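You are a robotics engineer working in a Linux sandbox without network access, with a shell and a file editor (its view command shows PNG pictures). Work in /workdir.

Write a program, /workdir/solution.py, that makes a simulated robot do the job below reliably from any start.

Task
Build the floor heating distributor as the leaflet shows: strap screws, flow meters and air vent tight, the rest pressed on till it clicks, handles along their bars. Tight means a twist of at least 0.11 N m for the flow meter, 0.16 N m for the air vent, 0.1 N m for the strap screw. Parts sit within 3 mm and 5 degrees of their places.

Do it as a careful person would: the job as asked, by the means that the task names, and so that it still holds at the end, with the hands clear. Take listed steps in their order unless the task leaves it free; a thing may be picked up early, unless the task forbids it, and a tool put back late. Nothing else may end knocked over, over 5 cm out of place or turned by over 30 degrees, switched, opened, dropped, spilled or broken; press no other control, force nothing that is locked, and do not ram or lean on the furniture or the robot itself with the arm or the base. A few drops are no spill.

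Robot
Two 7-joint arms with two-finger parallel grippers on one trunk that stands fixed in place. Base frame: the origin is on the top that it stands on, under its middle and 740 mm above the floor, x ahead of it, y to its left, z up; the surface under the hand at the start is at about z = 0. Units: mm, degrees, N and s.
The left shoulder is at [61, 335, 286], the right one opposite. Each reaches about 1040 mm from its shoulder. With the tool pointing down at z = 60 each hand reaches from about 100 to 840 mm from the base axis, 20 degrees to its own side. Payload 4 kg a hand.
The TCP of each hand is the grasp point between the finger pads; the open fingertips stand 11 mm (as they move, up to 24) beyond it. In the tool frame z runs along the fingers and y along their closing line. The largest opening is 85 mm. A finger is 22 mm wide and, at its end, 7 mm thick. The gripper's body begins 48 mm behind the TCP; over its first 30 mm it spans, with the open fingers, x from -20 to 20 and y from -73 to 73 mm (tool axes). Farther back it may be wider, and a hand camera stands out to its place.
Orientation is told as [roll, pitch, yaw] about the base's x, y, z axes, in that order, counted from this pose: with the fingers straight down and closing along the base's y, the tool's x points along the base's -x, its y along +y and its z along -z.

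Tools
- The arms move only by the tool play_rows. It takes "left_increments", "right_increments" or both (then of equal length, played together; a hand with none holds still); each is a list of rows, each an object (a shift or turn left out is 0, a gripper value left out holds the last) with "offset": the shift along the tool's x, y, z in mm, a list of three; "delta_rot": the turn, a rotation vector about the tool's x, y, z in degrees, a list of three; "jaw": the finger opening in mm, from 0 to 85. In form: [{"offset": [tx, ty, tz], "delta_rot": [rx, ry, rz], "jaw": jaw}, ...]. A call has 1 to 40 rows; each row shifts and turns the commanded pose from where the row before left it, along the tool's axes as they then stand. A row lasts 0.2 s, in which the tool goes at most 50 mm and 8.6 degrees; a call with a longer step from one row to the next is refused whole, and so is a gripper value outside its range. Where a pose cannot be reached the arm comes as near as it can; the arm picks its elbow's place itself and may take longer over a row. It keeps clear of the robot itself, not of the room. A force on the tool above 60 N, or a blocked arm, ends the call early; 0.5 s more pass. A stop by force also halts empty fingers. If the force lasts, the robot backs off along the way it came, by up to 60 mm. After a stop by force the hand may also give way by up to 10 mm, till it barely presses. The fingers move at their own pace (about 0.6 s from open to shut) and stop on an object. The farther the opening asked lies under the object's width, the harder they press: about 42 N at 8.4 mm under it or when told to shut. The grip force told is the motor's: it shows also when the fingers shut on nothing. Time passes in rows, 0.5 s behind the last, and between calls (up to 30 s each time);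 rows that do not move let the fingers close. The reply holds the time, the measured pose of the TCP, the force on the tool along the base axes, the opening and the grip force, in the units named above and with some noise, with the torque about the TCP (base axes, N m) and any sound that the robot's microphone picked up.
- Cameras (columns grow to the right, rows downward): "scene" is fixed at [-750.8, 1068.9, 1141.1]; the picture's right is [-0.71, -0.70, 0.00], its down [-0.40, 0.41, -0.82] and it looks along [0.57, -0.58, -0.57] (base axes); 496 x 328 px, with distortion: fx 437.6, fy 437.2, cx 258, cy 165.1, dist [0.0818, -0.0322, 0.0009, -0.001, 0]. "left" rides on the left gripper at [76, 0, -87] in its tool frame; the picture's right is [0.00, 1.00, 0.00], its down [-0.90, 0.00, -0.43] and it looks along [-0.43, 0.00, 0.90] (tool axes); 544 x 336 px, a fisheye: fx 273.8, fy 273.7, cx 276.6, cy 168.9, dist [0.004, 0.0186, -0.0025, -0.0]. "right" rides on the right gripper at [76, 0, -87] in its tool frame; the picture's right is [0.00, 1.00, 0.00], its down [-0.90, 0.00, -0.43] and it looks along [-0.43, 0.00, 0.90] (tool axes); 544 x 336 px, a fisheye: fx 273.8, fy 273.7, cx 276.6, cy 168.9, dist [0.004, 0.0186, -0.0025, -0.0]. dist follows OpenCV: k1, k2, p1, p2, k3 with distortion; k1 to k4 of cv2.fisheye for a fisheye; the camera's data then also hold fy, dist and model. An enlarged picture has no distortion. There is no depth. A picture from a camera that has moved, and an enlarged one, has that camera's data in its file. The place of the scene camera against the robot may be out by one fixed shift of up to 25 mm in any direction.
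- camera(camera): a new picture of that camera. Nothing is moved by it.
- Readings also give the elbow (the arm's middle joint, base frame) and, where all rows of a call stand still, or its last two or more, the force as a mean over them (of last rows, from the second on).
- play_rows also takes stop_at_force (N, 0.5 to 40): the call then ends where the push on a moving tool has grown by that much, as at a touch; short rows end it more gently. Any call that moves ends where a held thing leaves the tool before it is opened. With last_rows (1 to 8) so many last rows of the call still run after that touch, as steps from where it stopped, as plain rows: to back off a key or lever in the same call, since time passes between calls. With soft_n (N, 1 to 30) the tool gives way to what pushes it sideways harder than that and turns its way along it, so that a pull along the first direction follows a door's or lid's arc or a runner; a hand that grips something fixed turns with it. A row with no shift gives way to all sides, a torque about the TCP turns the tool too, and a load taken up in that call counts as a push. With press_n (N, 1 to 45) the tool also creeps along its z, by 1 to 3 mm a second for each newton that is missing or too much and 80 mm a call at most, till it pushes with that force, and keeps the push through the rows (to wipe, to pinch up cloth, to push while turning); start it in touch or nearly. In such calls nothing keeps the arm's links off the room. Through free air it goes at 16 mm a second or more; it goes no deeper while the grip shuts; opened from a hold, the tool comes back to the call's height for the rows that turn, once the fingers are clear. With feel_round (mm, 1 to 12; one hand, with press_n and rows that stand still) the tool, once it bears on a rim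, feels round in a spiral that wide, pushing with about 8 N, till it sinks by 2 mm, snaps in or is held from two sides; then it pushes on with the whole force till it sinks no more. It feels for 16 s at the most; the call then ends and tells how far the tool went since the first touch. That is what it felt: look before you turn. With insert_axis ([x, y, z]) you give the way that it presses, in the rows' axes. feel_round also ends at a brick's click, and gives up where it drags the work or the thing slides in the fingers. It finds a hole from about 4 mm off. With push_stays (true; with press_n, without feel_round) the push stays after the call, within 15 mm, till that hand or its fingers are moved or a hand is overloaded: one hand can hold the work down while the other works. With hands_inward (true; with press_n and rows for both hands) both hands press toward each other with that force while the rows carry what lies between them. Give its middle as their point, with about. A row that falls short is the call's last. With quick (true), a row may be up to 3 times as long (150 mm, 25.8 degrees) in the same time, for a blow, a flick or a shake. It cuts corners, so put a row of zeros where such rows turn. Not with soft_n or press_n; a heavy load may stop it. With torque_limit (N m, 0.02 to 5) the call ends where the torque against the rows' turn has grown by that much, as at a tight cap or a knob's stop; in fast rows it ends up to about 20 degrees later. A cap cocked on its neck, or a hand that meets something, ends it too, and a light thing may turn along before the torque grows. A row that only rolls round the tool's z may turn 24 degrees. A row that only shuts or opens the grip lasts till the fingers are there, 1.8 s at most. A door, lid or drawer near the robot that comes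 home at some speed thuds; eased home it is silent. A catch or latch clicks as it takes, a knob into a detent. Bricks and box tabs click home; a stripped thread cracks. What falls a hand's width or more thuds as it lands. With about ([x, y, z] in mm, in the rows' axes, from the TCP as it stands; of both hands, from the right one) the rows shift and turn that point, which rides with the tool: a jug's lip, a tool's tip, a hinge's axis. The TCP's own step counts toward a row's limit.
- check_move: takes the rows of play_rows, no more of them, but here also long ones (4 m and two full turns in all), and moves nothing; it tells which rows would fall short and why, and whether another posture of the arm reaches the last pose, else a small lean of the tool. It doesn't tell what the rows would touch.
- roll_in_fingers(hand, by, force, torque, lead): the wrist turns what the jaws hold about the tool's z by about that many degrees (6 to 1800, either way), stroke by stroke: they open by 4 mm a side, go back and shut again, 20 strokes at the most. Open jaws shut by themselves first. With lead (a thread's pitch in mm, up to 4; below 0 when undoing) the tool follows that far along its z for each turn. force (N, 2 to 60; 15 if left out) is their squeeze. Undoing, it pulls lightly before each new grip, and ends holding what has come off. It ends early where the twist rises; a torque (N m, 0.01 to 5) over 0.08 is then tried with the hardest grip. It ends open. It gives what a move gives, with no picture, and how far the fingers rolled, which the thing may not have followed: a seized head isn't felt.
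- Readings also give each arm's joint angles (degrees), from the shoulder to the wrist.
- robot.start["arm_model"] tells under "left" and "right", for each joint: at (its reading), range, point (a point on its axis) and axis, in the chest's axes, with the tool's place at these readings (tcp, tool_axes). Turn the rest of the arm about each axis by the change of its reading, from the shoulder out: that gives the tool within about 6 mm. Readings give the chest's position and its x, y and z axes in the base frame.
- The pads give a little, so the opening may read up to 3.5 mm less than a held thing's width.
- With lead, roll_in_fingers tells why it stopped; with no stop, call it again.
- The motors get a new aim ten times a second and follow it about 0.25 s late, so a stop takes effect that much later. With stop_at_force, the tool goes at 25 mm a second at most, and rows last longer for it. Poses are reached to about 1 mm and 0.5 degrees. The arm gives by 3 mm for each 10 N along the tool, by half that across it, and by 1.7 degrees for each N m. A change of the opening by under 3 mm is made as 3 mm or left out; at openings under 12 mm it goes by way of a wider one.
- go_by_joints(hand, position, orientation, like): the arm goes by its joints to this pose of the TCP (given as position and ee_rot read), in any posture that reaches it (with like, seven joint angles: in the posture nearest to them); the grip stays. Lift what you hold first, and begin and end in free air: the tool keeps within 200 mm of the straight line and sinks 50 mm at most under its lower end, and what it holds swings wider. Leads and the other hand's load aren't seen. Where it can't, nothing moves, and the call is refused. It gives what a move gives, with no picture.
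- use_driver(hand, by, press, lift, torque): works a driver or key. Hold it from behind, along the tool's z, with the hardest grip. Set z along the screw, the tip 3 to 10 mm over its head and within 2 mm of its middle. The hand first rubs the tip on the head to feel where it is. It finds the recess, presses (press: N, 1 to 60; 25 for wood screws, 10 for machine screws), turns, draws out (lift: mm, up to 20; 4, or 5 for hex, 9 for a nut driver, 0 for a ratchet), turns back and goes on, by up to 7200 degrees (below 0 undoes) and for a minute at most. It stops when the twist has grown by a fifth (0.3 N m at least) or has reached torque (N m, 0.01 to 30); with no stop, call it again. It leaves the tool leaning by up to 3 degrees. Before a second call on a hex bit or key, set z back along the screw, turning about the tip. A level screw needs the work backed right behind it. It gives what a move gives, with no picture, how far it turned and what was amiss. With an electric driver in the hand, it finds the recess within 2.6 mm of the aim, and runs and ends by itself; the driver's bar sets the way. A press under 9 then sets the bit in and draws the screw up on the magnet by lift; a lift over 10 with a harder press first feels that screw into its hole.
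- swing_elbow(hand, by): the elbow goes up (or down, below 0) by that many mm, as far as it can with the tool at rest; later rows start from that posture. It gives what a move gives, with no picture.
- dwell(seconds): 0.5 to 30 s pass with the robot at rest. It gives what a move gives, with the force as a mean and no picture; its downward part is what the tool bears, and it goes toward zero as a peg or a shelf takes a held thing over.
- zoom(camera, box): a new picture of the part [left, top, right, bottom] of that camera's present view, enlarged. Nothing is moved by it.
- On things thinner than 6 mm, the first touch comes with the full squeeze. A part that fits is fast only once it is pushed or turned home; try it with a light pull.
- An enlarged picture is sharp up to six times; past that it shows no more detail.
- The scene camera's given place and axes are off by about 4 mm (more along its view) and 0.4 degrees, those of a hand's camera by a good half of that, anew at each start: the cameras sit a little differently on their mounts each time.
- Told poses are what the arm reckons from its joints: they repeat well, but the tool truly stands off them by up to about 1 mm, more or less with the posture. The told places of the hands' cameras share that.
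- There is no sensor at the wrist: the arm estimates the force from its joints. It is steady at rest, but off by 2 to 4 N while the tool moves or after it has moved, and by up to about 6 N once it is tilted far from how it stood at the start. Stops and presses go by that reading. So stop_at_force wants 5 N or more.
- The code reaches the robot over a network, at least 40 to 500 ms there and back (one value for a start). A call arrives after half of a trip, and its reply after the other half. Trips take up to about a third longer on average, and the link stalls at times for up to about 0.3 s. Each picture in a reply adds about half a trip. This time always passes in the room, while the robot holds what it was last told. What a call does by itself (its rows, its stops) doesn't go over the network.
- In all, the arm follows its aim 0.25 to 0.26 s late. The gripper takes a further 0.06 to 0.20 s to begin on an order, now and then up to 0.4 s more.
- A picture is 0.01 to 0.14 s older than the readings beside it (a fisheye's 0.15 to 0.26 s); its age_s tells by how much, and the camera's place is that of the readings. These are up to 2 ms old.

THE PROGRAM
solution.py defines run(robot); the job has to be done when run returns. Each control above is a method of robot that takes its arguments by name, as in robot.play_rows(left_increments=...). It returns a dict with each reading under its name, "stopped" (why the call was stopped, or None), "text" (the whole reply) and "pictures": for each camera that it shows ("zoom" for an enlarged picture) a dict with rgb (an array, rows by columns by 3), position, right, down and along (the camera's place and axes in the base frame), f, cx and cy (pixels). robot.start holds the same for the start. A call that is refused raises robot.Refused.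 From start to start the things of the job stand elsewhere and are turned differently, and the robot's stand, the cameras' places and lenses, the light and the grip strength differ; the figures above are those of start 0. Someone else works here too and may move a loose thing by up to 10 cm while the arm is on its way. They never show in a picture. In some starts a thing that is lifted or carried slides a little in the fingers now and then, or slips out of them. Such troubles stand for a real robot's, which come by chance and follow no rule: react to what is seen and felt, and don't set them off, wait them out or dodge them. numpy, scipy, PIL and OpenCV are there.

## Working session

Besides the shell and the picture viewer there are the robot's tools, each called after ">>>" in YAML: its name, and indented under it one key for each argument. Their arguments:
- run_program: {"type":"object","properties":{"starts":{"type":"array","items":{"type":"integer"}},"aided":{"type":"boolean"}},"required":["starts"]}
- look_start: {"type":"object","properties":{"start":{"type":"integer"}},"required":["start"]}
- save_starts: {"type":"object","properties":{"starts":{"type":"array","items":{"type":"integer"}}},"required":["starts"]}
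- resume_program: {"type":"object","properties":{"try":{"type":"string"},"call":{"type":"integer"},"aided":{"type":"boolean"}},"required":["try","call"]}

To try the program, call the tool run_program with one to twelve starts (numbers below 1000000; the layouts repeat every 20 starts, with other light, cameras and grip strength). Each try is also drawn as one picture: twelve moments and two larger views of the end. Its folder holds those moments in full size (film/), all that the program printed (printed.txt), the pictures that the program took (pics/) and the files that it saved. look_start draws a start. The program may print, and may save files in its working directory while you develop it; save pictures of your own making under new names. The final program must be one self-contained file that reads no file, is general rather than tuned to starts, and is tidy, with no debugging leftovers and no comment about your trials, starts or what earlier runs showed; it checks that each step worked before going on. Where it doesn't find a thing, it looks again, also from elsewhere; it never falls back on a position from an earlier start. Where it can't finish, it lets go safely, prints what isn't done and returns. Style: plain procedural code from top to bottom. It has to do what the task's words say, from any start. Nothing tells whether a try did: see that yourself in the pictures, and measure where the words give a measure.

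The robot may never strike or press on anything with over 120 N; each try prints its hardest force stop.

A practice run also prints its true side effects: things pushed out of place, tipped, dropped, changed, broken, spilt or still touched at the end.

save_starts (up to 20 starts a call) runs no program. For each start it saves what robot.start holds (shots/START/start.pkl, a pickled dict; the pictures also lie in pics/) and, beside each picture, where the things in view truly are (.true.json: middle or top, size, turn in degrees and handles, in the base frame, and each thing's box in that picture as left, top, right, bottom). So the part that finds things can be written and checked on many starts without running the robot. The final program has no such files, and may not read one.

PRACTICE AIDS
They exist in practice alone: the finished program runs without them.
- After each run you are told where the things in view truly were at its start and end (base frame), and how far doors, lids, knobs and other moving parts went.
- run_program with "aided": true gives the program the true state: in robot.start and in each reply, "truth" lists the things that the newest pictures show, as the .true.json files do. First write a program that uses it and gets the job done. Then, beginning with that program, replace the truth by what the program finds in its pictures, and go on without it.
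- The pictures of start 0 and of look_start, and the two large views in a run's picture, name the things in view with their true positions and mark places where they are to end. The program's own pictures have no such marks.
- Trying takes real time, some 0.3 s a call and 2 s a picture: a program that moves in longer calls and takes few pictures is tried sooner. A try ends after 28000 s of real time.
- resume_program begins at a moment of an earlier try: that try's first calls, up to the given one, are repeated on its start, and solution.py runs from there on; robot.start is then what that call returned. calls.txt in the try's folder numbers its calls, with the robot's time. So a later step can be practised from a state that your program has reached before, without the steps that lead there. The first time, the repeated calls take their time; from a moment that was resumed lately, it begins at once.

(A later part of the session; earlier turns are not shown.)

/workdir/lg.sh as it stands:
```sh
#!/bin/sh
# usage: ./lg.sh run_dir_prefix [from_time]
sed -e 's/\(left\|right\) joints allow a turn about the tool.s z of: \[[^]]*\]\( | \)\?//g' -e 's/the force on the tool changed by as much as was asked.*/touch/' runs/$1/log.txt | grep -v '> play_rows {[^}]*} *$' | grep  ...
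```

>>> run_program:
  starts: [1,3,6,7,8,10,13,14]
  aided: true

```text
start 1: the program ran to its end; ended at 3795 s after 1535 calls; force stops 0; side effects: none; picture: runs/038_start1/film.png
truly, at the start (base frame, mm): flow bar middle [346.0, 395.0, 42.0], turned 0.0 degrees; return bar middle [312.0, -6.0, 31.0], turned 177.0 degrees; bracket strap middle [489.0, 235.0, 8.0], turned 2.0 degrees; bracket strap middle [475.0, 73.0, 8.0], turned -6.0 degrees; flow meter middle [439.0, 335.0, 10.0], turned 86.0 degrees; flow meter middle [353.0, 564.0, 10.0], turned 34.0 degrees; flow meter middle [126.0, 409.0, 10.0], turned -160.0 degrees; lock ring middle [242.0, 621.0, 8.0], turned -128.0 degrees; lock ring middle [321.0, 631.0, 8.0], turned -119.0 degrees; lock ring middle [169.0, 590.0, 8.0], turned -56.0 degrees; valve actuator middle [366.0, -181.0, 20.0], turned 63.0 degrees; valve actuator middle [158.0, 144.0, 20.0], turned -71.0 degrees; valve actuator middle [233.0, -374.0, 20.0], turned 38.0 degrees; red valve handle middle [648.0, 473.0, 11.0], turned -76.0 degrees; blue valve handle middle [270.0, -268.0, 11.0], turned -69.0 degrees; strap screw middle [348.0, 343.0, 4.0], turned -48.0 degrees
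truly, at the end (base frame, mm): flow bar middle [372.0, 169.0, 56.0], turned -90.0 degrees; return bar middle [269.0, 168.0, 56.0], turned -90.0 degrees; bracket strap middle [321.0, 252.0, 72.0], turned 90.0 degrees; bracket strap middle [320.0, 68.0, 72.0], turned 90.0 degrees; flow meter middle [372.0, 210.0, 107.0], turned -79.0 degrees; flow meter middle [372.0, 110.0, 107.0], turned 124.0 degrees; flow meter middle [372.0, 160.0, 107.0], turned -13.0 degrees; lock ring middle [372.0, 110.0, 96.0], turned 82.0 degrees; lock ring middle [372.0, 210.0, 96.0], turned 127.0 degrees; lock ring middle [372.0, 160.0, 96.0], turned 167.0 degrees; valve actuator middle [269.0, 159.0, 102.0], turned 35.0 degrees; valve actuator middle [269.0, 209.0, 102.0], turned -119.0 degrees; valve actuator middle [269.0, 109.0, 102.0], turned -104.0 degrees; red valve handle middle [372.0, 302.0, 95.0], turned 90.0 degrees; strap screw middle [320.0, 252.0, 74.0], turned 100.0 degrees; air vent middle [372.0, 32.0, 103.0], turned -42.0 degrees
the screw is not where it was; trying again
the lock ring has moved; trying again
the lock ring is not where it was; trying again
the distributor is built

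start 3: the program ran to its end; ended at 3127 s after 1328 calls; force stops 0; side effects: none; picture: runs/038_start3/film.png
truly, at the start (base frame, mm): flow bar middle [324.0, 284.0, 42.0], turned 1.0 degrees; return bar middle [346.0, -175.0, 42.0], turned 0.0 degrees; bracket strap middle [609.0, 376.0, 8.0], turned -155.0 degrees; bracket strap middle [577.0, -277.0, 8.0], turned -89.0 degrees; flow meter middle [439.0, 547.0, 10.0], turned 47.0 degrees; flow meter middle [301.0, 623.0, 10.0], turned 76.0 degrees; flow meter middle [485.0, 354.0, 10.0], turned 92.0 degrees; lock ring middle [133.0, 492.0, 8.0], turned -138.0 degrees; lock ring middle [515.0, 552.0, 8.0], turned -90.0 degrees; lock ring middle [335.0, 482.0, 8.0], turned 42.0 degrees; valve actuator middle [198.0, -1.0, 20.0], turned 78.0 degrees; valve actuator middle [184.0, -75.0, 20.0], turned -176.0 degrees; valve actuator middle [279.0, -318.0, 20.0], turned -99.0 degrees; red valve handle middle [251.0, 486.0, 11.0], turned -153.0 degrees; blue valve handle middle [133.0, -61.0, 11.0], turned -69.0 degrees; strap screw middle [532.0, 418.0, 4.0], turned 173.0 degrees
truly, at the end (base frame, mm): flow bar middle [372.0, 69.0, 56.0], turned -90.0 degrees; return bar middle [268.0, 69.0, 56.0], turned -90.0 degrees; bracket strap middle [320.0, 152.0, 72.0], turned -90.0 degrees; bracket strap middle [319.0, -32.0, 72.0], turned -90.0 degrees; flow meter middle [372.0, 60.0, 107.0], turned 122.0 degrees; flow meter middle [372.0, 10.0, 107.0], turned 147.0 degrees; flow meter middle [372.0, 110.0, 107.0], turned -13.0 degrees; lock ring middle [372.0, 10.0, 96.0], turned 58.0 degrees; lock ring middle [372.0, 60.0, 96.0], turned 163.0 degrees; lock ring middle [372.0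, 110.0, 96.0], turned -63.0 degrees; valve actuator middle [268.0, 110.0, 102.0], turned 52.0 degrees; valve actuator middle [268.0, 60.0, 102.0], turned -97.0 degrees; valve actuator middle [268.0, 10.0, 102.0], turned 150.0 degrees; red valve handle middle [372.0, 202.0, 95.0], turned 90.0 degrees; blue valve handle middle [269.0, 202.0, 95.0], turned -90.0 degrees; strap screw middle [320.0, 152.0, 74.0], turned -176.0 degrees
the strap did not go onto its seat; trying again
the strap did not go onto its seat; trying again
the lock ring has moved; trying again
the lock ring is not where it was; trying again
the distributor is built

start 6: the program ran to its end; ended at 3424 s after 1980 calls; force stops 0; side effects: hm screw1 on the floor; picture: runs/038_start6/film.png
truly, at the start (base frame, mm): flow bar middle [211.0, 453.0, 36.0], turned 1.0 degrees; return bar middle [346.0, -75.0, 42.0], turned 0.0 degrees; bracket strap middle [489.0, 223.0, 8.0], turned 0.0 degrees; bracket strap middle [430.0, 47.0, 8.0], turned 161.0 degrees; flow meter middle [437.0, 695.0, 10.0], turned 53.0 degrees; flow meter middle [136.0, 266.0, 10.0], turned 16.0 degrees; flow meter middle [468.0, 472.0, 10.0], turned -33.0 degrees; lock ring middle [293.0, 639.0, 8.0], turned 100.0 degrees; lock ring middle [213.0, 398.0, 8.0], turned 2.0 degrees; lock ring middle [538.0, 530.0, 8.0], turned -87.0 degrees; valve actuator middle [431.0, -151.0, 20.0], turned -168.0 degrees; valve actuator middle [263.0, -169.0, 20.0], turned -138.0 degrees; valve actuator middle [204.0, 19.0, 20.0], turned -98.0 degrees; red valve handle middle [175.0, 706.0, 11.0], turned -2.0 degrees; blue valve handle middle [367.0, -251.0, 11.0], turned -5.0 degrees; strap screw middle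 [277.0, 579.0, 4.0], turned -35.0 degrees
truly, at the end (base frame, mm): flow bar middle [371.0, 169.0, 56.0], turned -90.0 degrees; return bar middle [269.0, 169.0, 56.0], turned -90.0 degrees; bracket strap middle [320.0, 68.0, 72.0], turned 90.0 degrees; bracket strap middle [319.0, 252.0, 73.0], turned -90.0 degrees; flow meter middle [437.0, 695.0, 10.0], turned 53.0 degrees; flow meter middle [136.0, 266.0, 10.0], turned 16.0 degrees; flow meter middle [468.0, 472.0, 10.0], turned -33.0 degrees; lock ring middle [293.0, 639.0, 8.0], turned 100.0 degrees; lock ring middle [213.0, 398.0, 8.0], turned 2.0 degrees; lock ring middle [538.0, 530.0, 8.0], turned -87.0 degrees; valve actuator middle [431.0, -151.0, 20.0], turned -168.0 degrees; valve actuator middle [263.0, -169.0, 20.0], turned -138.0 degrees; valve actuator middle [204.0, 19.0, 20.0], turned -98.0 degrees; red valve handle middle [175.0, 706.0, 11.0], turned -2.0 degrees; blue valve handle middle [367.0, -251.0, 11.0], turned -5.0 degrees; strap screw middle [320.0, 68.0, 74.0], turned -129.0 degrees
the screw has slid in the fingers; trying again
the left hand was stopped in row 2 (left hand): the held thing left the tool; the commanded pose is now the measured one; trying again
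the screw is not where it was; trying again
the screw is not home; trying again
the screw is not where it was; trying again
the screw is not where it was; trying again
the fingers shut to 0 mm on the screw; trying again
there is no room to take the screw; trying again
the screw is not where it was; trying again
no screw was found; trying again
no screw was found; trying again
no screw was found; trying again
stopping, since no screw was found
not done: screw, flow meter, flow meter, flow meter, lock ring, lock ring, lock ring, actuator, actuator, actuator, thermometer, air vent, cap, blue handle, red handle

start 7: the program ran to its end; ended at 3610 s after 1598 calls; force stops 0; side effects: none; picture: runs/038_start7/film.png
truly, at the start (base frame, mm): flow bar middle [346.0, 95.0, 42.0], turned 0.0 degrees; return bar middle [459.0, -413.0, 36.0], turned -170.0 degrees; bracket strap middle [455.0, -59.0, 8.0], turned 177.0 degrees; bracket strap middle [429.0, -269.0, 8.0], turned -33.0 degrees; flow meter middle [404.0, 414.0, 10.0], turned 96.0 degrees; flow meter middle [135.0, -91.0, 10.0], turned -62.0 degrees; flow meter middle [298.0, 273.0, 10.0], turned 74.0 degrees; lock ring middle [210.0, 23.0, 8.0], turned -127.0 degrees; lock ring middle [126.0, -20.0, 8.0], turned -31.0 degrees; lock ring middle [548.0, 124.0, 8.0], turned 14.0 degrees; valve actuator middle [152.0, -233.0, 20.0], turned 62.0 degrees; valve actuator middle [216.0, -541.0, 20.0], turned -123.0 degrees; valve actuator middle [325.0, -531.0, 20.0], turned 102.0 degrees; red valve handle middle [277.0, 196.0, 11.0], turned 34.0 degrees; blue valve handle middle [479.0, -552.0, 11.0], turned -160.0 degrees; strap screw middle [153.0, 43.0, 4.0], turned 106.0 degrees
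truly, at the end (base frame, mm): flow bar middle [371.0, -131.0, 56.0], turned -90.0 degrees; return bar middle [269.0, -131.0, 56.0], turned -90.0 degrees; bracket strap middle [320.0, -48.0, 73.0], turned -90.0 degrees; bracket strap middle [319.0, -232.0, 73.0], turned -90.0 degrees; flow meter middle [404.0, 414.0, 10.0], turned 96.0 degrees; flow meter middle [135.0, -91.0, 10.0], turned -62.0 degrees; flow meter middle [294.0, 274.0, 10.0], turned 150.0 degrees; lock ring middle [210.0, 23.0, 8.0], turned -127.0 degrees; lock ring middle [126.0, -20.0, 8.0], turned -31.0 degrees; lock ring middle [548.0, 124.0, 8.0], turned 14.0 degrees; valve actuator middle [152.0, -233.0, 20.0], turned 62.0 degrees; valve actuator middle [216.0, -541.0, 20.0], turned -123.0 degrees; valve actuator middle [325.0, -531.0, 20.0], turned 102.0 degrees; red valve handle middle [277.0, 196.0, 11.0], turned 34.0 degrees; blue valve handle middle [479.0, -552.0, 11.0], turned -160.0 degrees; strap screw middle [320.0, -232.0, 74.0], turned 160.0 degrees
the screw is not where it was; trying again
the screw is not home; trying again
the fingers shut to 0 mm on the screw; trying again
the fingers shut to 0 mm on the screw; trying again
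the screw has slid in the fingers; trying again
the screw did not go onto its seat; trying again
the screw did not go onto its seat; trying again
the screw did not go onto its seat; trying again
the screw has slid in the fingers; trying again
the screw has slid in the fingers; trying again
the screw is not where it was; trying again
the screw has slid in the fingers; trying again
the fingers shut to 0 mm on the screw; trying again
the screw is not where it was; trying again
the screw did not go onto its seat; trying again
the screw did not go onto its seat; trying again
the screw did not go onto its seat; trying again
stopping, since the screw did not go onto its seat
not done: screw, screw, flow meter, flow meter, flow meter, lock ring, lock ring, lock ring, actuator, actuator, actuator, thermometer, air vent, cap, blue handle, red handle

start 8: the program ran to its end; ended at 2914 s after 1235 calls; force stops 0; side effects: none; picture: runs/038_start8/film.png
truly, at the start (base frame, mm): flow bar middle [203.0, -60.0, 36.0], turned -100.0 degrees; return bar middle [346.0, -375.0, 42.0], turned 0.0 degrees; bracket strap middle [489.0, -46.0, 8.0], turned 173.0 degrees; bracket strap middle [470.0, -259.0, 8.0], turned 0.0 degrees; flow meter middle [424.0, 60.0, 10.0], turned -121.0 degrees; flow meter middle [352.0, 192.0, 10.0], turned 160.0 degrees; flow meter middle [369.0, 412.0, 10.0], turned -14.0 degrees; lock ring middle [438.0, 4.0, 8.0], turned -151.0 degrees; lock ring middle [582.0, 195.0, 8.0], turned 44.0 degrees; lock ring middle [74.0, 52.0, 8.0], turned -21.0 degrees; valve actuator middle [265.0, -469.0, 20.0], turned 69.0 degrees; valve actuator middle [186.0, -446.0, 20.0], turned 166.0 degrees; valve actuator middle [556.0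, -517.0, 20.0], turned -42.0 degrees; red valve handle middle [303.0, 332.0, 11.0], turned -133.0 degrees; blue valve handle middle [467.0, -520.0, 11.0], turned -104.0 degrees; strap screw middle [179.0, 147.0, 4.0], turned 98.0 degrees
truly, at the end (base frame, mm): flow bar middle [372.0, -131.0, 56.0], turned -90.0 degrees; return bar middle [269.0, -130.0, 56.0], turned -90.0 degrees; bracket strap middle [319.0, -47.0, 72.0], turned 90.0 degrees; bracket strap middle [319.0, -232.0, 72.0], turned -90.0 degrees; flow meter middle [372.0, -90.0, 107.0], turned -65.0 degrees; flow meter middle [372.0, -140.0, 107.0], turned -28.0 degrees; flow meter middle [372.0, -190.0, 107.0], turned 129.0 degrees; lock ring middle [372.0, -90.0, 96.0], turned 133.0 degrees; lock ring middle [372.0, -190.0, 96.0], turned -20.0 degrees; lock ring middle [372.0, -140.0, 96.0], turned -11.0 degrees; valve actuator middle [269.0, -139.0, 102.0], turned -151.0 degrees; valve actuator middle [269.0, -89.0, 102.0], turned -150.0 degrees; valve actuator middle [269.0, -189.0, 102.0], turned 15.0 degrees; red valve handle middle [372.0, 2.0, 95.0], turned -90.0 degrees; blue valve handle middle [269.0, 3.0, 95.0], turned 90.0 degrees; strap screw middle [320.0, -232.0, 74.0], turned -76.0 degrees
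the screw has slipped; trying again
the thermometer has moved; trying again
the thermometer is not where it was; trying again
the distributor is built

start 10: the program ran to its end; ended at 3612 s after 1631 calls; force stops 0; side effects: none; picture: runs/038_start10/film.png
truly, at the start (base frame, mm): flow bar middle [346.0, 195.0, 42.0], turned 0.0 degrees; return bar middle [346.0, -275.0, 42.0], turned 0.0 degrees; bracket strap middle [452.0, 71.0, 8.0], turned 0.0 degrees; bracket strap middle [227.0, 73.0, 9.0], turned -15.0 degrees; flow meter middle [216.0, 420.0, 10.0], turned 122.0 degrees; flow meter middle [574.0, 228.0, 10.0], turned -32.0 degrees; flow meter middle [257.0, 535.0, 10.0], turned 147.0 degrees; lock ring middle [459.0, 438.0, 8.0], turned 13.0 degrees; lock ring middle [149.0, 105.0, 8.0], turned 154.0 degrees; lock ring middle [148.0, 157.0, 8.0], turned 102.0 degrees; valve actuator middle [377.0, -433.0, 20.0], turned 79.0 degrees; valve actuator middle [191.0, -59.0, 20.0], turned 59.0 degrees; valve actuator middle [27.0, -237.0, 20.0], turned -17.0 degrees; red valve handle middle [296.0, 354.0, 11.0], turned 27.0 degrees; blue valve handle middle [73.0, -73.0, 11.0], turned -9.0 degrees; strap screw middle [406.0, 261.0, 4.0], turned -4.0 degrees
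truly, at the end (base frame, mm): flow bar middle [372.0, -31.0, 56.0], turned -90.0 degrees; return bar middle [269.0, -32.0, 56.0], turned -90.0 degrees; bracket strap middle [321.0, -132.0, 72.0], turned 90.0 degrees; bracket strap middle [320.0, 52.0, 72.0], turned -89.0 degrees; flow meter middle [372.0, -40.0, 107.0], turned -17.0 degrees; flow meter middle [372.0, 10.0, 107.0], turned 124.0 degrees; flow meter middle [372.0, -90.0, 107.0], turned -47.0 degrees; lock ring middle [372.0, -90.0, 96.0], turned -93.0 degrees; lock ring middle [372.0, 10.0, 96.0], turned 162.0 degrees; lock ring middle [372.0, -40.0, 96.0], turned 101.0 degrees; valve actuator middle [269.0, 9.0, 102.0], turned -31.0 degrees; red valve handle middle [372.0, 102.0, 95.0], turned -90.0 degrees; blue valve handle middle [269.0, 101.0, 95.0], turned -90.0 degrees; strap screw middle [320.0, -132.0, 74.0], turned 61.0 degrees; strap screw middle [320.0, 52.0, 74.0], turned -66.0 degrees; air vent middle [372.0, -168.0, 103.0], turned 32.0 degrees
the strap did not go onto its seat; trying again
the strap did not go onto its seat; trying again
the strap lies otherwise than thought; trying again
the screw has slid in the fingers; trying again
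the screw is not where it was; trying again
the distributor is built

start 13: the program ran to its end; ended at 5185 s after 2627 calls; force stops 0; side effects: none; picture: runs/038_start13/film.png
truly, at the start (base frame, mm): flow bar middle [346.0, 195.0, 42.0], turned 0.0 degrees; return bar middle [380.0, -329.0, 36.0], turned 173.0 degrees; bracket strap middle [190.0, 89.0, 8.0], turned 151.0 degrees; bracket strap middle [474.0, -143.0, 8.0], turned 9.0 degrees; flow meter middle [477.0, 259.0, 10.0], turned 115.0 degrees; flow meter middle [209.0, 381.0, 10.0], turned -156.0 degrees; flow meter middle [484.0, 122.0, 10.0], turned 116.0 degrees; lock ring middle [103.0, 440.0, 8.0], turned -43.0 degrees; lock ring middle [447.0, 12.0, 8.0], turned -45.0 degrees; lock ring middle [294.0, 462.0, 8.0], turned 139.0 degrees; valve actuator middle [161.0, -115.0, 20.0], turned -45.0 degrees; valve actuator middle [481.0, -415.0, 20.0], turned 157.0 degrees; valve actuator middle [159.0, -218.0, 20.0], turned -154.0 degrees; red valve handle middle [157.0, 292.0, 11.0], turned 60.0 degrees; blue valve handle middle [225.0, -420.0, 11.0], turned -98.0 degrees; strap screw middle [554.0, 300.0, 4.0], turned 175.0 degrees
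truly, at the end (base frame, mm): flow bar middle [371.0, -32.0, 56.0], turned -90.0 degrees; return bar middle [269.0, -31.0, 56.0], turned -90.0 degrees; bracket strap middle [319.0, 52.0, 73.0], turned -90.0 degrees; bracket strap middle [321.0, -133.0, 72.0], turned -90.0 degrees; flow meter middle [480.0, 260.0, 10.0], turned 38.0 degrees; flow meter middle [209.0, 381.0, 10.0], turned -156.0 degrees; flow meter middle [487.0, 123.0, 10.0], turned 40.0 degrees; lock ring middle [103.0, 440.0, 8.0], turned -43.0 degrees; lock ring middle [447.0, 12.0, 8.0], turned -45.0 degrees; lock ring middle [294.0, 462.0, 8.0], turned 139.0 degrees; valve actuator middle [161.0, -115.0, 20.0], turned -45.0 degrees; valve actuator middle [481.0, -415.0, 20.0], turned 157.0 degrees; valve actuator middle [159.0, -218.0, 20.0], turned -154.0 degrees; red valve handle middle [157.0, 292.0, 11.0], turned 60.0 degrees; blue valve handle middle [225.0, -420.0, 11.0], turned -98.0 degrees; strap screw middle [385.0, 74.0, 16.0], turned -28.0 degrees
the left hand was stopped in row 2 (left hand): the held thing left the tool; the commanded pose is now the measured one; trying again
the right hand was stopped (right hand): the held thing left the tool; the commanded pose is now the measured one; trying again
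the fingers shut to 47 mm on the return bar; trying again
the return bar is not where it was; trying again
the return bar has slid in the fingers; trying again
the strap did not go onto its seat; trying again
the strap has slipped; trying again
the screw is not where it was; trying again
the right hand was stopped (right hand): the held thing left the tool; the commanded pose is now the measured one; trying again
no screw was found; trying again
the screw is not where it was; trying again
no screw was found; trying again
the screw is not where it was; trying again
no screw was found; trying again
the screw is not where it was; trying again
no screw was found; trying again
stopping, since no screw was found
not done: screw, flow meter, flow meter, flow meter, lock ring, lock ring, lock ring, actuator, actuator, actuator, thermometer, air vent, cap, blue handle, red handle

start 14: the program ran to its end; ended at 2565 s after 1135 calls; force stops 0; side effects: none; picture: runs/038_start14/film.png
truly, at the start (base frame, mm): flow bar middle [346.0, 95.0, 42.0], turned 0.0 degrees; return bar middle [346.0, -375.0, 42.0], turned 0.0 degrees; bracket strap middle [480.0, -48.0, 8.0], turned 165.0 degrees; bracket strap middle [461.0, -246.0, 8.0], turned -15.0 degrees; flow meter middle [54.0, 140.0, 10.0], turned 111.0 degrees; flow meter middle [533.0, 196.0, 10.0], turned 50.0 degrees; flow meter middle [321.0, 386.0, 10.0], turned -88.0 degrees; lock ring middle [447.0, 398.0, 8.0], turned 28.0 degrees; lock ring middle [199.0, 206.0, 8.0], turned 99.0 degrees; lock ring middle [437.0, 162.0, 8.0], turned -146.0 degrees; valve actuator middle [389.0, -448.0, 20.0], turned -1.0 degrees; valve actuator middle [90.0, -512.0, 20.0], turned -125.0 degrees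; valve actuator middle [201.0, -279.0, 20.0], turned 63.0 degrees; red valve handle middle [317.0, 241.0, 11.0], turned 97.0 degrees; blue valve handle middle [221.0, -496.0, 11.0], turned -153.0 degrees; strap screw middle [142.0, 289.0, 4.0], turned 4.0 degrees
truly, at the end (base frame, mm): flow bar middle [372.0, -130.0, 56.0], turned -90.0 degrees; return bar middle [268.0, -131.0, 56.0], turned -90.0 degrees; bracket strap middle [319.0, -47.0, 73.0], turned 90.0 degrees; bracket strap middle [321.0, -232.0, 72.0], turned -89.0 degrees; flow meter middle [54.0, 140.0, 10.0], turned 111.0 degrees; flow meter middle [536.0, 193.0, 10.0], turned -26.0 degrees; flow meter middle [321.0, 386.0, 10.0], turned -88.0 degrees; lock ring middle [447.0, 398.0, 8.0], turned 28.0 degrees; lock ring middle [199.0, 206.0, 8.0], turned 99.0 degrees; lock ring middle [437.0, 162.0, 8.0], turned -146.0 degrees; valve actuator middle [389.0, -448.0, 20.0], turned -1.0 degrees; valve actuator middle [90.0, -512.0, 20.0], turned -125.0 degrees; valve actuator middle [201.0, -279.0, 20.0], turned 63.0 degrees; red valve handle middle [317.0, 241.0, 11.0], turned 97.0 degrees; blue valve handle middle [221.0, -496.0, 11.0], turned -153.0 degrees; strap screw middle [315.0, -183.0, 22.0], turned -76.0 degrees
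the screw is not home; trying again
there is no room to take the screw; trying again
the screw is not where it was; trying again
the fingers shut to 0 mm on the screw; trying again
the fingers met something 3 mm over the screw; trying again
the fingers shut to 0 mm on the screw; trying again
the fingers shut to 0 mm on the screw; trying again
the fingers shut to 0 mm on the screw; trying again
the fingers shut to 0 mm on the screw; trying again
the fingers shut to 0 mm on the screw; trying again
the screw has moved; trying again
the fingers shut to 0 mm on the screw; trying again
the screw is not where it was; trying again
the fingers shut to 0 mm on the screw; trying again
the fingers shut to 0 mm on the screw; trying again
the fingers shut to 0 mm on the screw; trying again
the fingers shut to 0 mm on the screw; trying again
the screw has moved; trying again
stopping, since the screw has moved
not done: screw, flow meter, flow meter, flow meter, lock ring, lock ring, lock ring, actuator, actuator, actuator, thermometer, air vent, cap, blue handle, red handle
```

```bash
cd /workdir; for k in 14 7; do echo == $k; t=$(grep 'done strap' runs/038_start$k/log.txt | tail -1 | cut -d' ' -f1); W=210 ./lg.sh 038_start$k $t $((t+520)); done
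```

```text
== 14
652 #348   top strap -0.1 force 45 snapped False
652 #348 done strap
675 #357   measure screw [142.2, 289.5, 4.6] 0.67 0.51 ERR [0, 0, 1] tilt 79/79
675 #357 pick screw left [142.0, 289.0, 5.0] cost 4.4 tilt 42 False 0
692 #364   measure screw [142.2, 288.8, 4.6] 0.48 0.54 ERR [0, 0, 1] tilt 79/79
699 #367   grip left 10.8 of 10.5
702 #370   hold screw moved 0.3 edges 0.68 w 10.8 [-0.3, 0.1, 0.0][0.0, 0.4, 0.0] ERR [0, 0, 0] tilt 79/79
702 #370 aside screw [301.0, 162.0, 26.0]
729 #382   measure screw [300.8, 160.1, 4.6] 0.57 0.47 ERR [0, -1, 1] tilt 79/79
729 #382 pick screw right [301.0, 160.0, 5.0] cost 0.3 tilt 0 True 1
735 #386   measure screw [300.6, 160.2, 4.6] 0.55 0.48 ERR [0, -1, 1] tilt 79/79
743 #389   grip right 4.8 of 5
746 #392   hold screw moved 1.0 edges 0.55 w 4.8 [-0.5, 0.6, -0.5][0.0, 0.1, -0.0] ERR [0, -1, 0] tilt 79/81
762 #401   both screw [1.8, 0.0, -0.9][-0.0, 0.4, -0.0] 0.77 0.77 2 ERR [0, -1, 1] tilt 40/41
769 #404   grip left 10.8 of 10.5
774 #409   both screw [0.4, 1.1, -0.2][-0.7, 0.8, 0.0] 0.69 0.69 2 ERR [0, -1, 1] tilt 40/40
789 #415   hold screw moved 0.9 edges 0.71 w 10.4 [0.4, -0.8, -0.4][-0.0, -0.5, 0.0] ERR [-2, 0, -1] tilt 0/1
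789 #416   host strap [0.4, 0.3] 0.81
794 #418   down screw [0.5, -0.2, 4.4]
803 #425   floor [-0.2, -0.3, 0.9]
825 #426     > roll_in_fingers {'hand': 'left', 'by': 1800, 'force': 30, 'lead': 0.05, 'torque': 0.15000000000000002} fingers rolled: 170.0 | strokes: 2 | stopped: the grip shut on nothing
826 #427     > play_rows {} stopped in row 2 (left hand): the held thing left the tool
833 #431   top screw -2.9 force 0 snapped False
838 #435   floor [0.0, -0.2, 1.1]
841 #436     > roll_in_fingers {'hand': 'left', 'by': 1800, 'force': 30, 'lead': 0.05, 'torque': 0.15000000000000002} fingers rolled: 0.0 | strokes: 0 | stopped: the jaws are shut, and hold nothing
875 #452   top screw -2.8 force 0 snapped False
881 #456   floor [0.2, 0.1, 1.1]
884 #457     > roll_in_fingers {'hand': 'left', 'by': 1800, 'force': 30, 'lead': 0.05, 'torque': 0.15000000000000002} fingers rolled: 0.0 | strokes: 0 | stopped: the jaws are shut, and hold nothing
918 #473   top screw -2.9 force 0 snapped False
918 #473 trouble the screw is not home
937 #482   measure screw [323.6, 322.7, 4.6] 0.6 0.46 
937 #482 pick screw left [324.0, 323.0, 5.0] cost 2.5 tilt 0 True 1
946 #487   measure screw [323.5, 322.7, 4.6] 0.56 0.49 
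954 #490   grip left 4.4 of 5
957 #493   hold screw moved 0.3 edges 0.89 w 4.4 [-0.1, 0.6, 0.1][-0.0, -0.2, 0.0] 
982 #504   both screw [-1.0, -0.7, 0.2][0.0, 1.1, -0.0] 0.73 0.73 2 
989 #507   grip right 10.4 of 10.5
994 #512   both screw [-0.4, -0.1, 0.7][-0.6, -0.7, -0.0] 0.7 0.7 2 
1017 #520   hold screw moved 0.7 edges 0.70 w 10.4 [-0.2, 0.6, 0.0][0.0, 0.5, 0.0] 
1017 #521   host strap [0.0, -0.4] 0.68
1022 #523   down screw [0.7, -0.3, 6.1]
1032 #530   floor [-0.2, -0.4, -0.2]
1093 #531     > roll_in_fingers {'hand': 'right', 'by': 1800, 'force': 30, 'lead': 0.05, 'torque': 0.15000000000000002} fingers rolled: 586.0 | strokes: 7
1161 #532     > roll_in_fingers {'hand': 'right', 'by': 1800, 'force': 30, 'lead': 0.05, 'torque': 0.15000000000000002} fingers rolled: 560.0 | strokes: 6
== 7
613 #355   top strap -0.4 force 45 snapped False
613 #355 done strap
626 #361   measure screw [153.4, 42.8, 4.6] 0.63 0.48 ERR [0, 0, 1] tilt 79/79
626 #361 pick screw left [153.0, 43.0, 5.0] cost 0.3 tilt 0 True 1
634 #366   measure screw [153.5, 43.0, 4.6] 0.53 0.55 ERR [1, 0, 1] tilt 79/79
641 #369   grip left 4.5 of 5
644 #372   hold screw moved 0.9 edges 0.57 w 4.5 [0.0, -0.9, -0.0][0.0, 0.0, 0.0] ERR [0, 0, 0] tilt 79/79
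659 #381   both screw [-0.2, 0.2, 1.2][-0.0, -0.4, -0.0] 0.65 0.65 2 ERR [0, 0, 0] tilt 40/40
665 #384   grip right 10.9 of 10.5
669 #389   both screw [-0.1, 0.3, -0.9][1.0, 0.6, -0.0] 0.71 0.71 2 ERR [0, -1, 0] tilt 41/41
678 #392 aside screw [153.0, 32.0, 36.0]
711 #405   measure screw [161.4, 16.2, 4.6] 0.09 0.03 ERR [11, 8, 1] tilt 79/79
711 #405 trouble the screw is not where it was
742 #416   sweep screw 2 [152.0, 9.0, 5.0]0.53
742 #416 found screw [152.0, 9.0, 5.0] [-1.0, 0.0, 0.2] ERR [2, 1, 1] tilt 79/79
768 #427   measure screw [151.2, 8.6, 4.6] 0.45 0.54 ERR [1, 1, 1] tilt 79/79
768 #427 pick screw right [151.0, 9.0, 5.0] cost 0.4 tilt 0 True 1
786 #434   measure screw [151.3, 8.4, 4.6] 0.47 0.5 ERR [1, 0, 1] tilt 79/79
792 #437   grip right 4.8 of 5
795 #440   hold screw moved 0.9 edges 0.43 w 4.8 [-0.3, 1.5, -0.2][-0.0, 0.0, -0.0] ERR [0, 0, 0] tilt 79/80
807 #445   both screw [-1.7, 1.7, 1.0][0.0, 1.2, -0.0] 0.64 0.59 2 ERR [-1, -2, -1] tilt 80/80
830 #456   both screw [-1.1, -3.2, -1.4][0.0, 0.6, -0.0] 0.73 0.73 2 ERR [1, 1, 2] tilt 41/40
836 #459   grip left 10.4 of 10.5
840 #464   both screw [-0.9, 0.0, 1.9][0.6, 0.6, 0.0] 0.67 0.67 2 ERR [0, 0, 0] tilt 40/40
854 #470   hold screw moved 1.1 edges 0.72 w 10.4 [0.2, -1.0, -0.5][-0.0, -1.0, 0.0] ERR [-1, 0, 0] tilt 0/1
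854 #471   host strap [-1.7, 0.6] 0.79
858 #473   down screw [-0.5, 0.1, 5.2]
866 #480   floor [-0.1, 0.6, -0.2]
934 #481     > roll_in_fingers {'hand': 'left', 'by': 1800, 'force': 30, 'lead': 0.05, 'torque': 0.15000000000000002} fingers rolled: 910.0 | strokes: 6
996 #482     > roll_in_fingers {'hand': 'left', 'by': 1800, 'force': 30, 'lead': 0.05, 'torque': 0.15000000000000002} fingers rolled: 720.0 | strokes: 5
1061 #484     > roll_in_fingers {'hand': 'left', 'by': 1800, 'force': 30, 'lead': 0.05, 'torque': 0.15000000000000002} fingers rolled: 0.0 | strokes: 0 | stopped: the grip shut on nothing
1068 #489   top screw 0.2 force 0 snapped False
1073 #493   floor [0.1, -0.1, -0.3]
1114 #494     > roll_in_fingers {'hand': 'left', 'by': 1800, 'force': 30, 'lead': 0.05, 'torque': 0.15000000000000002} fingers rolled: 295.0 | strokes: 3 | stopped: the grip shut on nothing
1121 #499   top screw -0.0 force 0 snapped False
1127 #504   floor [0.1, 0.2, -0.5]
```

```bash
cd /workdir && for d in runs/038_start* runs/037_start{4,9}; do echo == $d; grep -E 'down screw|felt screw|floor|top screw|torque.: 0.15|done screw|screw is not home' $d/log.txt | sed -e "s/> roll_in_fingers {'hand': //; s/, 'force'.*}//; s/fingers rolled: //" | cut -d' ' -f3- | tr -s ' ' | cut -c1-110 | head -${N:-26} | tr '\n' ';'; echo; done
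```

```text
== runs/038_start1
 down screw [-0.3, -0.3, 6.0]; floor [0.3, 0.1, -0.2]; 'left', 'by': 1800 694.0 | strokes: 6; 'left', 'by': 1800 790.0 | strokes: 5; 'left', 'by': 1800 730.0 | strokes: 7; 'left', 'by': 1800 111.0 | strokes: 3 | stopped: the twist at the wrist rose to the torque asked for; 'left', 'by': 200 2.0 | strokes: 2 | stopped: the twist at the wrist rose to the torque asked for; top screw -0.0 force 0 snapped False;done screw; down screw [-0.9, 0.2, 1.4]; floor [-0.2, -0.2, 0.0]; 'right', 'by': 1800 730.0 | strokes: 7; 'right', 'by': 1800 360.0 | strokes: 8; 'right', 'by': 1800 720.0 | strokes: 7; 'right', 'by': 1800 193.0 | strokes: 4 | stopped: the twist at the wrist rose to the torque asked for; 'right', 'by': 200 2.0 | strokes: 2 | stopped: the twist at the wrist rose to the torque asked for; top screw -0.2 force 0 snapped False;done screw;
== runs/038_start10
 down screw [0.6, 0.1, 1.3]; floor [-0.1, -0.3, -0.5]; 'right', 'by': 1800 600.0 | strokes: 7; 'right', 'by': 1800 474.0 | strokes: 5; 'right', 'by': 1800 780.0 | strokes: 5; 'right', 'by': 1800 403.0 | strokes: 5 | stopped: the twist at the wrist rose to the torque asked for; 'right', 'by': 200 82.0 | strokes: 3 | stopped: the twist at the wrist rose to the torque asked for; 'right', 'by': 200 2.0 | strokes: 2 | stopped: the twist at the wrist rose to the torque asked for; top screw 0.1 force 0 snapped False;done screw; down screw [0.9, -1.2, 0.6]; floor [0.4, -0.2, -0.1]; 'right', 'by': 1800 684.0 | strokes: 8; 'right', 'by': 1800 310.0 | strokes: 4 | stopped: the grip shut on nothing; top screw 3.3 force 0 snapped False; floor [0.4, -0.3, -0.3]; 'right', 'by': 1800 1000.0 | strokes: 6; 'right', 'by': 1800 183.0 | strokes: 4 | stopped: the twist at the wrist rose to the torque asked for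; 'right', 'by': 200 2.0 | strokes: 2 | stopped: the twist at the wrist rose to the torque asked for; top screw -0.1 force 0 snapped False;done screw;
== runs/038_start13
 down screw [-0.6, 0.0, 6.5]; floor [0.1, 0.3, -0.1]; 'right', 'by': 1800 960.0 | strokes: 6; 'right', 'by': 1800 746.0 | strokes: 6; 'right', 'by': 1800 683.0 | strokes: 6 | stopped: the twist at the wrist rose to the torque asked for; 'right', 'by': 200 54.0 | strokes: 2 | stopped: the twist at the wrist rose to the torque asked for; 'right', 'by': 200 75.0 | strokes: 4 | stopped: the twist at the wrist rose to the torque asked for; 'right', 'by': 200 48.0 | strokes: 2 | stopped: the twist at the wrist rose to the torque asked for; 'right', 'by': 200 44.0 | strokes: 2 | stopped: the twist at the wrist rose to the torque asked for; 'right', 'by': 200 171.0 | strokes: 5 | stopped: the twist at the wrist rose to the torque asked for; 'right', 'by': 200 2.0 | strokes: 2 | stopped: the twist at the wrist rose to the torque asked for; top screw 0.2 force 0 snapped False;done screw;
== runs/038_start14
 down screw [0.5, -0.2, 4.4]; floor [-0.2, -0.3, 0.9]; 'left', 'by': 1800 170.0 | strokes: 2 | stopped: the grip shut on nothing; top screw -2.9 force 0 snapped False; floor [0.0, -0.2, 1.1]; 'left', 'by': 1800 0.0 | strokes: 0 | stopped: the jaws are shut, and hold nothing; 'left', 'by': 1800 0.0 | strokes: 0 | stopped: the jaws are shut, and hold nothing; 'left', 'by': 1800 0.0 | strokes: 0 | stopped: the jaws are shut, and hold nothing; 'left', 'by': 1800 0.0 | strokes: 0 | stopped: the jaws are shut, and hold nothing; 'left', 'by': 1800 0.0 | strokes: 0 | stopped: the jaws are shut, and hold nothing; 'left', 'by': 1800 0.0 | strokes: 0 | stopped: the jaws are shut, and hold nothing; 'left', 'by': 1800 0.0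 | strokes: 0 | stopped: the jaws are shut, and hold nothing; 'left', 'by': 1800 0.0 | strokes: 0 | stopped: the jaws are shut, and hold nothing; 'left', 'by': 1800 0.0 | strokes: 0 | stopped: the jaws are shut, and hold nothing; 'left', 'by': 1800 0.0 | strokes: 0 | stopped: the jaws are shut, and hold nothing; 'left', 'by': 1800 0.0 | strokes: 0 | stopped: the jaws are shut, and hold nothing; 'left', 'by': 1800 0.0 | strokes: 0 | stopped: the jaws are shut, and hold nothing; top screw -2.8 force 0 snapped False; floor [0.2, 0.1, 1.1]; 'left', 'by': 1800 0.0 | strokes: 0 | stopped: the jaws are shut, and hold nothing; 'left', 'by': 1800 0.0 | strokes: 0 | stopped: the jaws are shut, and hold nothing; 'left', 'by': 1800 0.0 | strokes: 0 | stopped: the jaws are shut, and hold nothing; 'left', 'by': 1800 0.0 | strokes: 0 | stopped: the jaws are shut, and hold nothing; 'left', 'by': 1800 0.0 | strokes: 0 | stopped: the jaws are shut, and hold nothing; 'left', 'by': 1800 0.0 | strokes: 0 | stopped: the jaws are shut, and hold nothing; 'left', 'by': 1800 0.0 | strokes: 0 | stopped: the jaws are shut, and hold nothing;
== runs/038_start3
 down screw [0.5, 0.5, 0.1]; floor [0.1, 0.2, 0.5]; 'right', 'by': 1800 407.0 | strokes: 9; 'right', 'by': 1800 505.0 | strokes: 7; 'right', 'by': 1800 720.0 | strokes: 5; 'right', 'by': 1800 439.0 | strokes: 5 | stopped: the twist at the wrist rose to the torque asked for; 'right', 'by': 200 2.0 | strokes: 2 | stopped: the twist at the wrist rose to the torque asked for; top screw 0.6 force 0 snapped False;done screw; down screw [1.1, -0.5, 2.4]; floor [0.4, 0.7, -0.3]; 'left', 'by': 1800 517.0 | strokes: 8; 'left', 'by': 1800 364.0 | strokes: 8; 'left', 'by': 1800 660.0 | strokes: 9; 'left', 'by': 1800 373.0 | strokes: 5 | stopped: the twist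 at the wrist rose to the torque asked for; 'left', 'by': 200 2.0 | strokes: 2 | stopped: the twist at the wrist rose to the torque asked for; top screw -0.1 force 0 snapped False;done screw;
== runs/038_start6
 down screw [-0.7, 0.4, 4.9]; floor [-0.5, -0.5, 0.2]; 'left', 'by': 1800 heard: thud, thud, thud, thud | 400.0 | strokes: 3 | stopped: the grip shut on nothing; top screw -3.8 force 0 snapped False;trouble the screw is not home; down screw [0.8, 0.1, 2.1]; floor [0.3, 0.3, -0.3]; 'right', 'by': 1800 860.0 | strokes: 7 | stopped: it turns too hard, or the strokes slip, at about 0.13 N m; 'right', 'by': 200 200.0 | strokes: 4; 'right', 'by': 1800 123.0 | strokes: 3 | stopped: the twist at the wrist rose to the torque asked for; 'right', 'by': 200 200.0 | strokes: 3; 'right', 'by': 1800 643.0 | strokes: 7 | stopped: the twist at the wrist rose to the torque asked for; 'right', 'by': 200 2.0 | strokes: 2 | stopped: the twist at the wrist rose to the torque asked for; top screw -0.3 force 0 snapped False;done screw;
== runs/038_start7
 down screw [-0.5, 0.1, 5.2]; floor [-0.1, 0.6, -0.2]; 'left', 'by': 1800 910.0 | strokes: 6; 'left', 'by': 1800 720.0 | strokes: 5; 'left', 'by': 1800 720.0 | strokes: 5; 'left', 'by': 1800 0.0 | strokes: 0 | stopped: the grip shut on nothing; top screw 0.2 force 0 snapped False; floor [0.1, -0.1, -0.3]; 'left', 'by': 1800 295.0 | strokes: 3 | stopped: the grip shut on nothing; top screw -0.0 force 0 snapped False; floor [0.1, 0.2, -0.5]; 'left', 'by': 1800 830.0 | strokes: 6; 'left', 'by': 1800 900.0 | strokes: 6; 'left', 'by': 1800 720.0 | strokes: 5; 'left', 'by': 1800 720.0 | strokes: 5; 'left', 'by': 1800 720.0 | strokes: 5; 'left', 'by': 1800 720.0 | strokes: 5; 'left', 'by': 1800 720.0 | strokes: 5; 'left', 'by': 1800 0.0 | strokes: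 0 | stopped: the grip shut on nothing; top screw 0.1 force 0 snapped False;trouble the screw is not home; down screw [0.5, -0.0, 13.5]; felt screw [3.8, -3.2, 12.4]; down screw [0.0, 0.2, 13.6]; felt screw [0.8, 0.0, 13.7]; down screw [0.5, -0.1, 13.9];
== runs/038_start8
 down screw [0.3, -0.1, 1.2]; floor [0.3, -0.1, -0.2]; 'left', 'by': 1800 804.0 | strokes: 7; 'left', 'by': 1800 332.0 | strokes: 7; 'left', 'by': 1800 831.0 | strokes: 7; 'left', 'by': 1800 35.0 | strokes: 2 | stopped: the twist at the wrist rose to the torque asked for; 'left', 'by': 200 2.0 | strokes: 2 | stopped: the twist at the wrist rose to the torque asked for; top screw 0.2 force 0 snapped False;done screw; down screw [-1.4, 0.1, 1.0]; floor [0.4, 0.4, 0.4]; 'right', 'by': 1800 714.0 | strokes: 7; 'right', 'by': 1800 324.0 | strokes: 7; 'right', 'by': 1800 810.0 | strokes: 6; 'right', 'by': 1800 134.0 | strokes: 3 | stopped: the twist at the wrist rose to the torque asked for; 'right', 'by': 200 2.0 | strokes: 2 | stopped: the twist at the wrist rose to the torque asked for; top screw -0.0 force 0 snapped False;done screw;
== runs/037_start4
 down screw [-0.6, -0.1, 1.0]; floor [0.1, -0.3, -0.2]; 'left', 'by': 1800 694.0 | strokes: 8; 'left', 'by': 1800 192.0 | strokes: 5 | stopped: the twist at the wrist rose to the torque asked for; 'left', 'by': 200 200.0 | strokes: 4; 'left', 'by': 1800 810.0 | strokes: 7; 'left', 'by': 1800 135.0 | strokes: 3 | stopped: the twist at the wrist rose to the torque asked for; 'left', 'by': 200 200.0 | strokes: 7; 'left', 'by': 1800 1.0 | strokes: 2 | stopped: the twist at the wrist rose to the torque asked for; top screw -0.0 force 0 snapped False; floor [-0.2, -0.1, -0.2]; 'left', 'by': 1800 17.0 | strokes: 2 | stopped: the twist at the wrist rose to the torque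 asked for; 'left', 'by': 200 89.0 | strokes: 4 | stopped: the twist at the wrist rose to the torque asked for; top screw -0.2 force 0 snapped False;done screw; down screw [-0.2, -0.1, 1.0]; floor [-0.0, 0.0, -0.2]; 'right', 'by': 1800 664.0 | strokes: 8; 'right', 'by': 1800 480.0 | strokes: 7; 'right', 'by': 1800 710.0 | strokes: 7; 'right', 'by': 1800 164.0 | strokes: 3 | stopped: the twist at the wrist rose to the torque asked for; 'right', 'by': 200 2.0 | strokes: 2 | stopped: the twist at the wrist rose to the torque asked for; top screw 0.1 force 0 snapped False;done screw;
== runs/037_start9
 down screw [-0.8, 0.5, 0.6]; floor [0.5, 0.5, -0.4]; 'right', 'by': 1800 817.0 | strokes: 7; 'right', 'by': 1800 730.0 | strokes: 5; 'right', 'by': 1800 604.0 | strokes: 7 | stopped: the twist at the wrist rose to the torque asked for; 'right', 'by': 200 1.0 | strokes: 2 | stopped: the twist at the wrist rose to the torque asked for; floor [0.1, 0.0, -0.1]; 'right', 'by': 1800 2.0 | strokes: 2 | stopped: the twist at the wrist rose to the torque asked for; 'right', 'by': 200 1.0 | strokes: 2 | stopped: the twist at the wrist rose to the torque asked for; top screw 0.1 force 0 snapped False;done screw; down screw [-0.1, 0.4, 5.1]; floor [-0.4, -0.3, -0.4]; 'right', 'by': 1800 980.0 | strokes: 6; 'right', 'by': 1800 504.0 | strokes: 6; 'right', 'by': 1800 545.0 | strokes: 7; 'right', 'by': 1800 485.0 | strokes: 5 | stopped: the twist at the wrist rose to the torque asked for; 'right', 'by': 200 11.0 | strokes: 2 | stopped: the twist at the wrist rose to the torque asked for; top screw -0.0 force 0 snapped False;done screw;
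```

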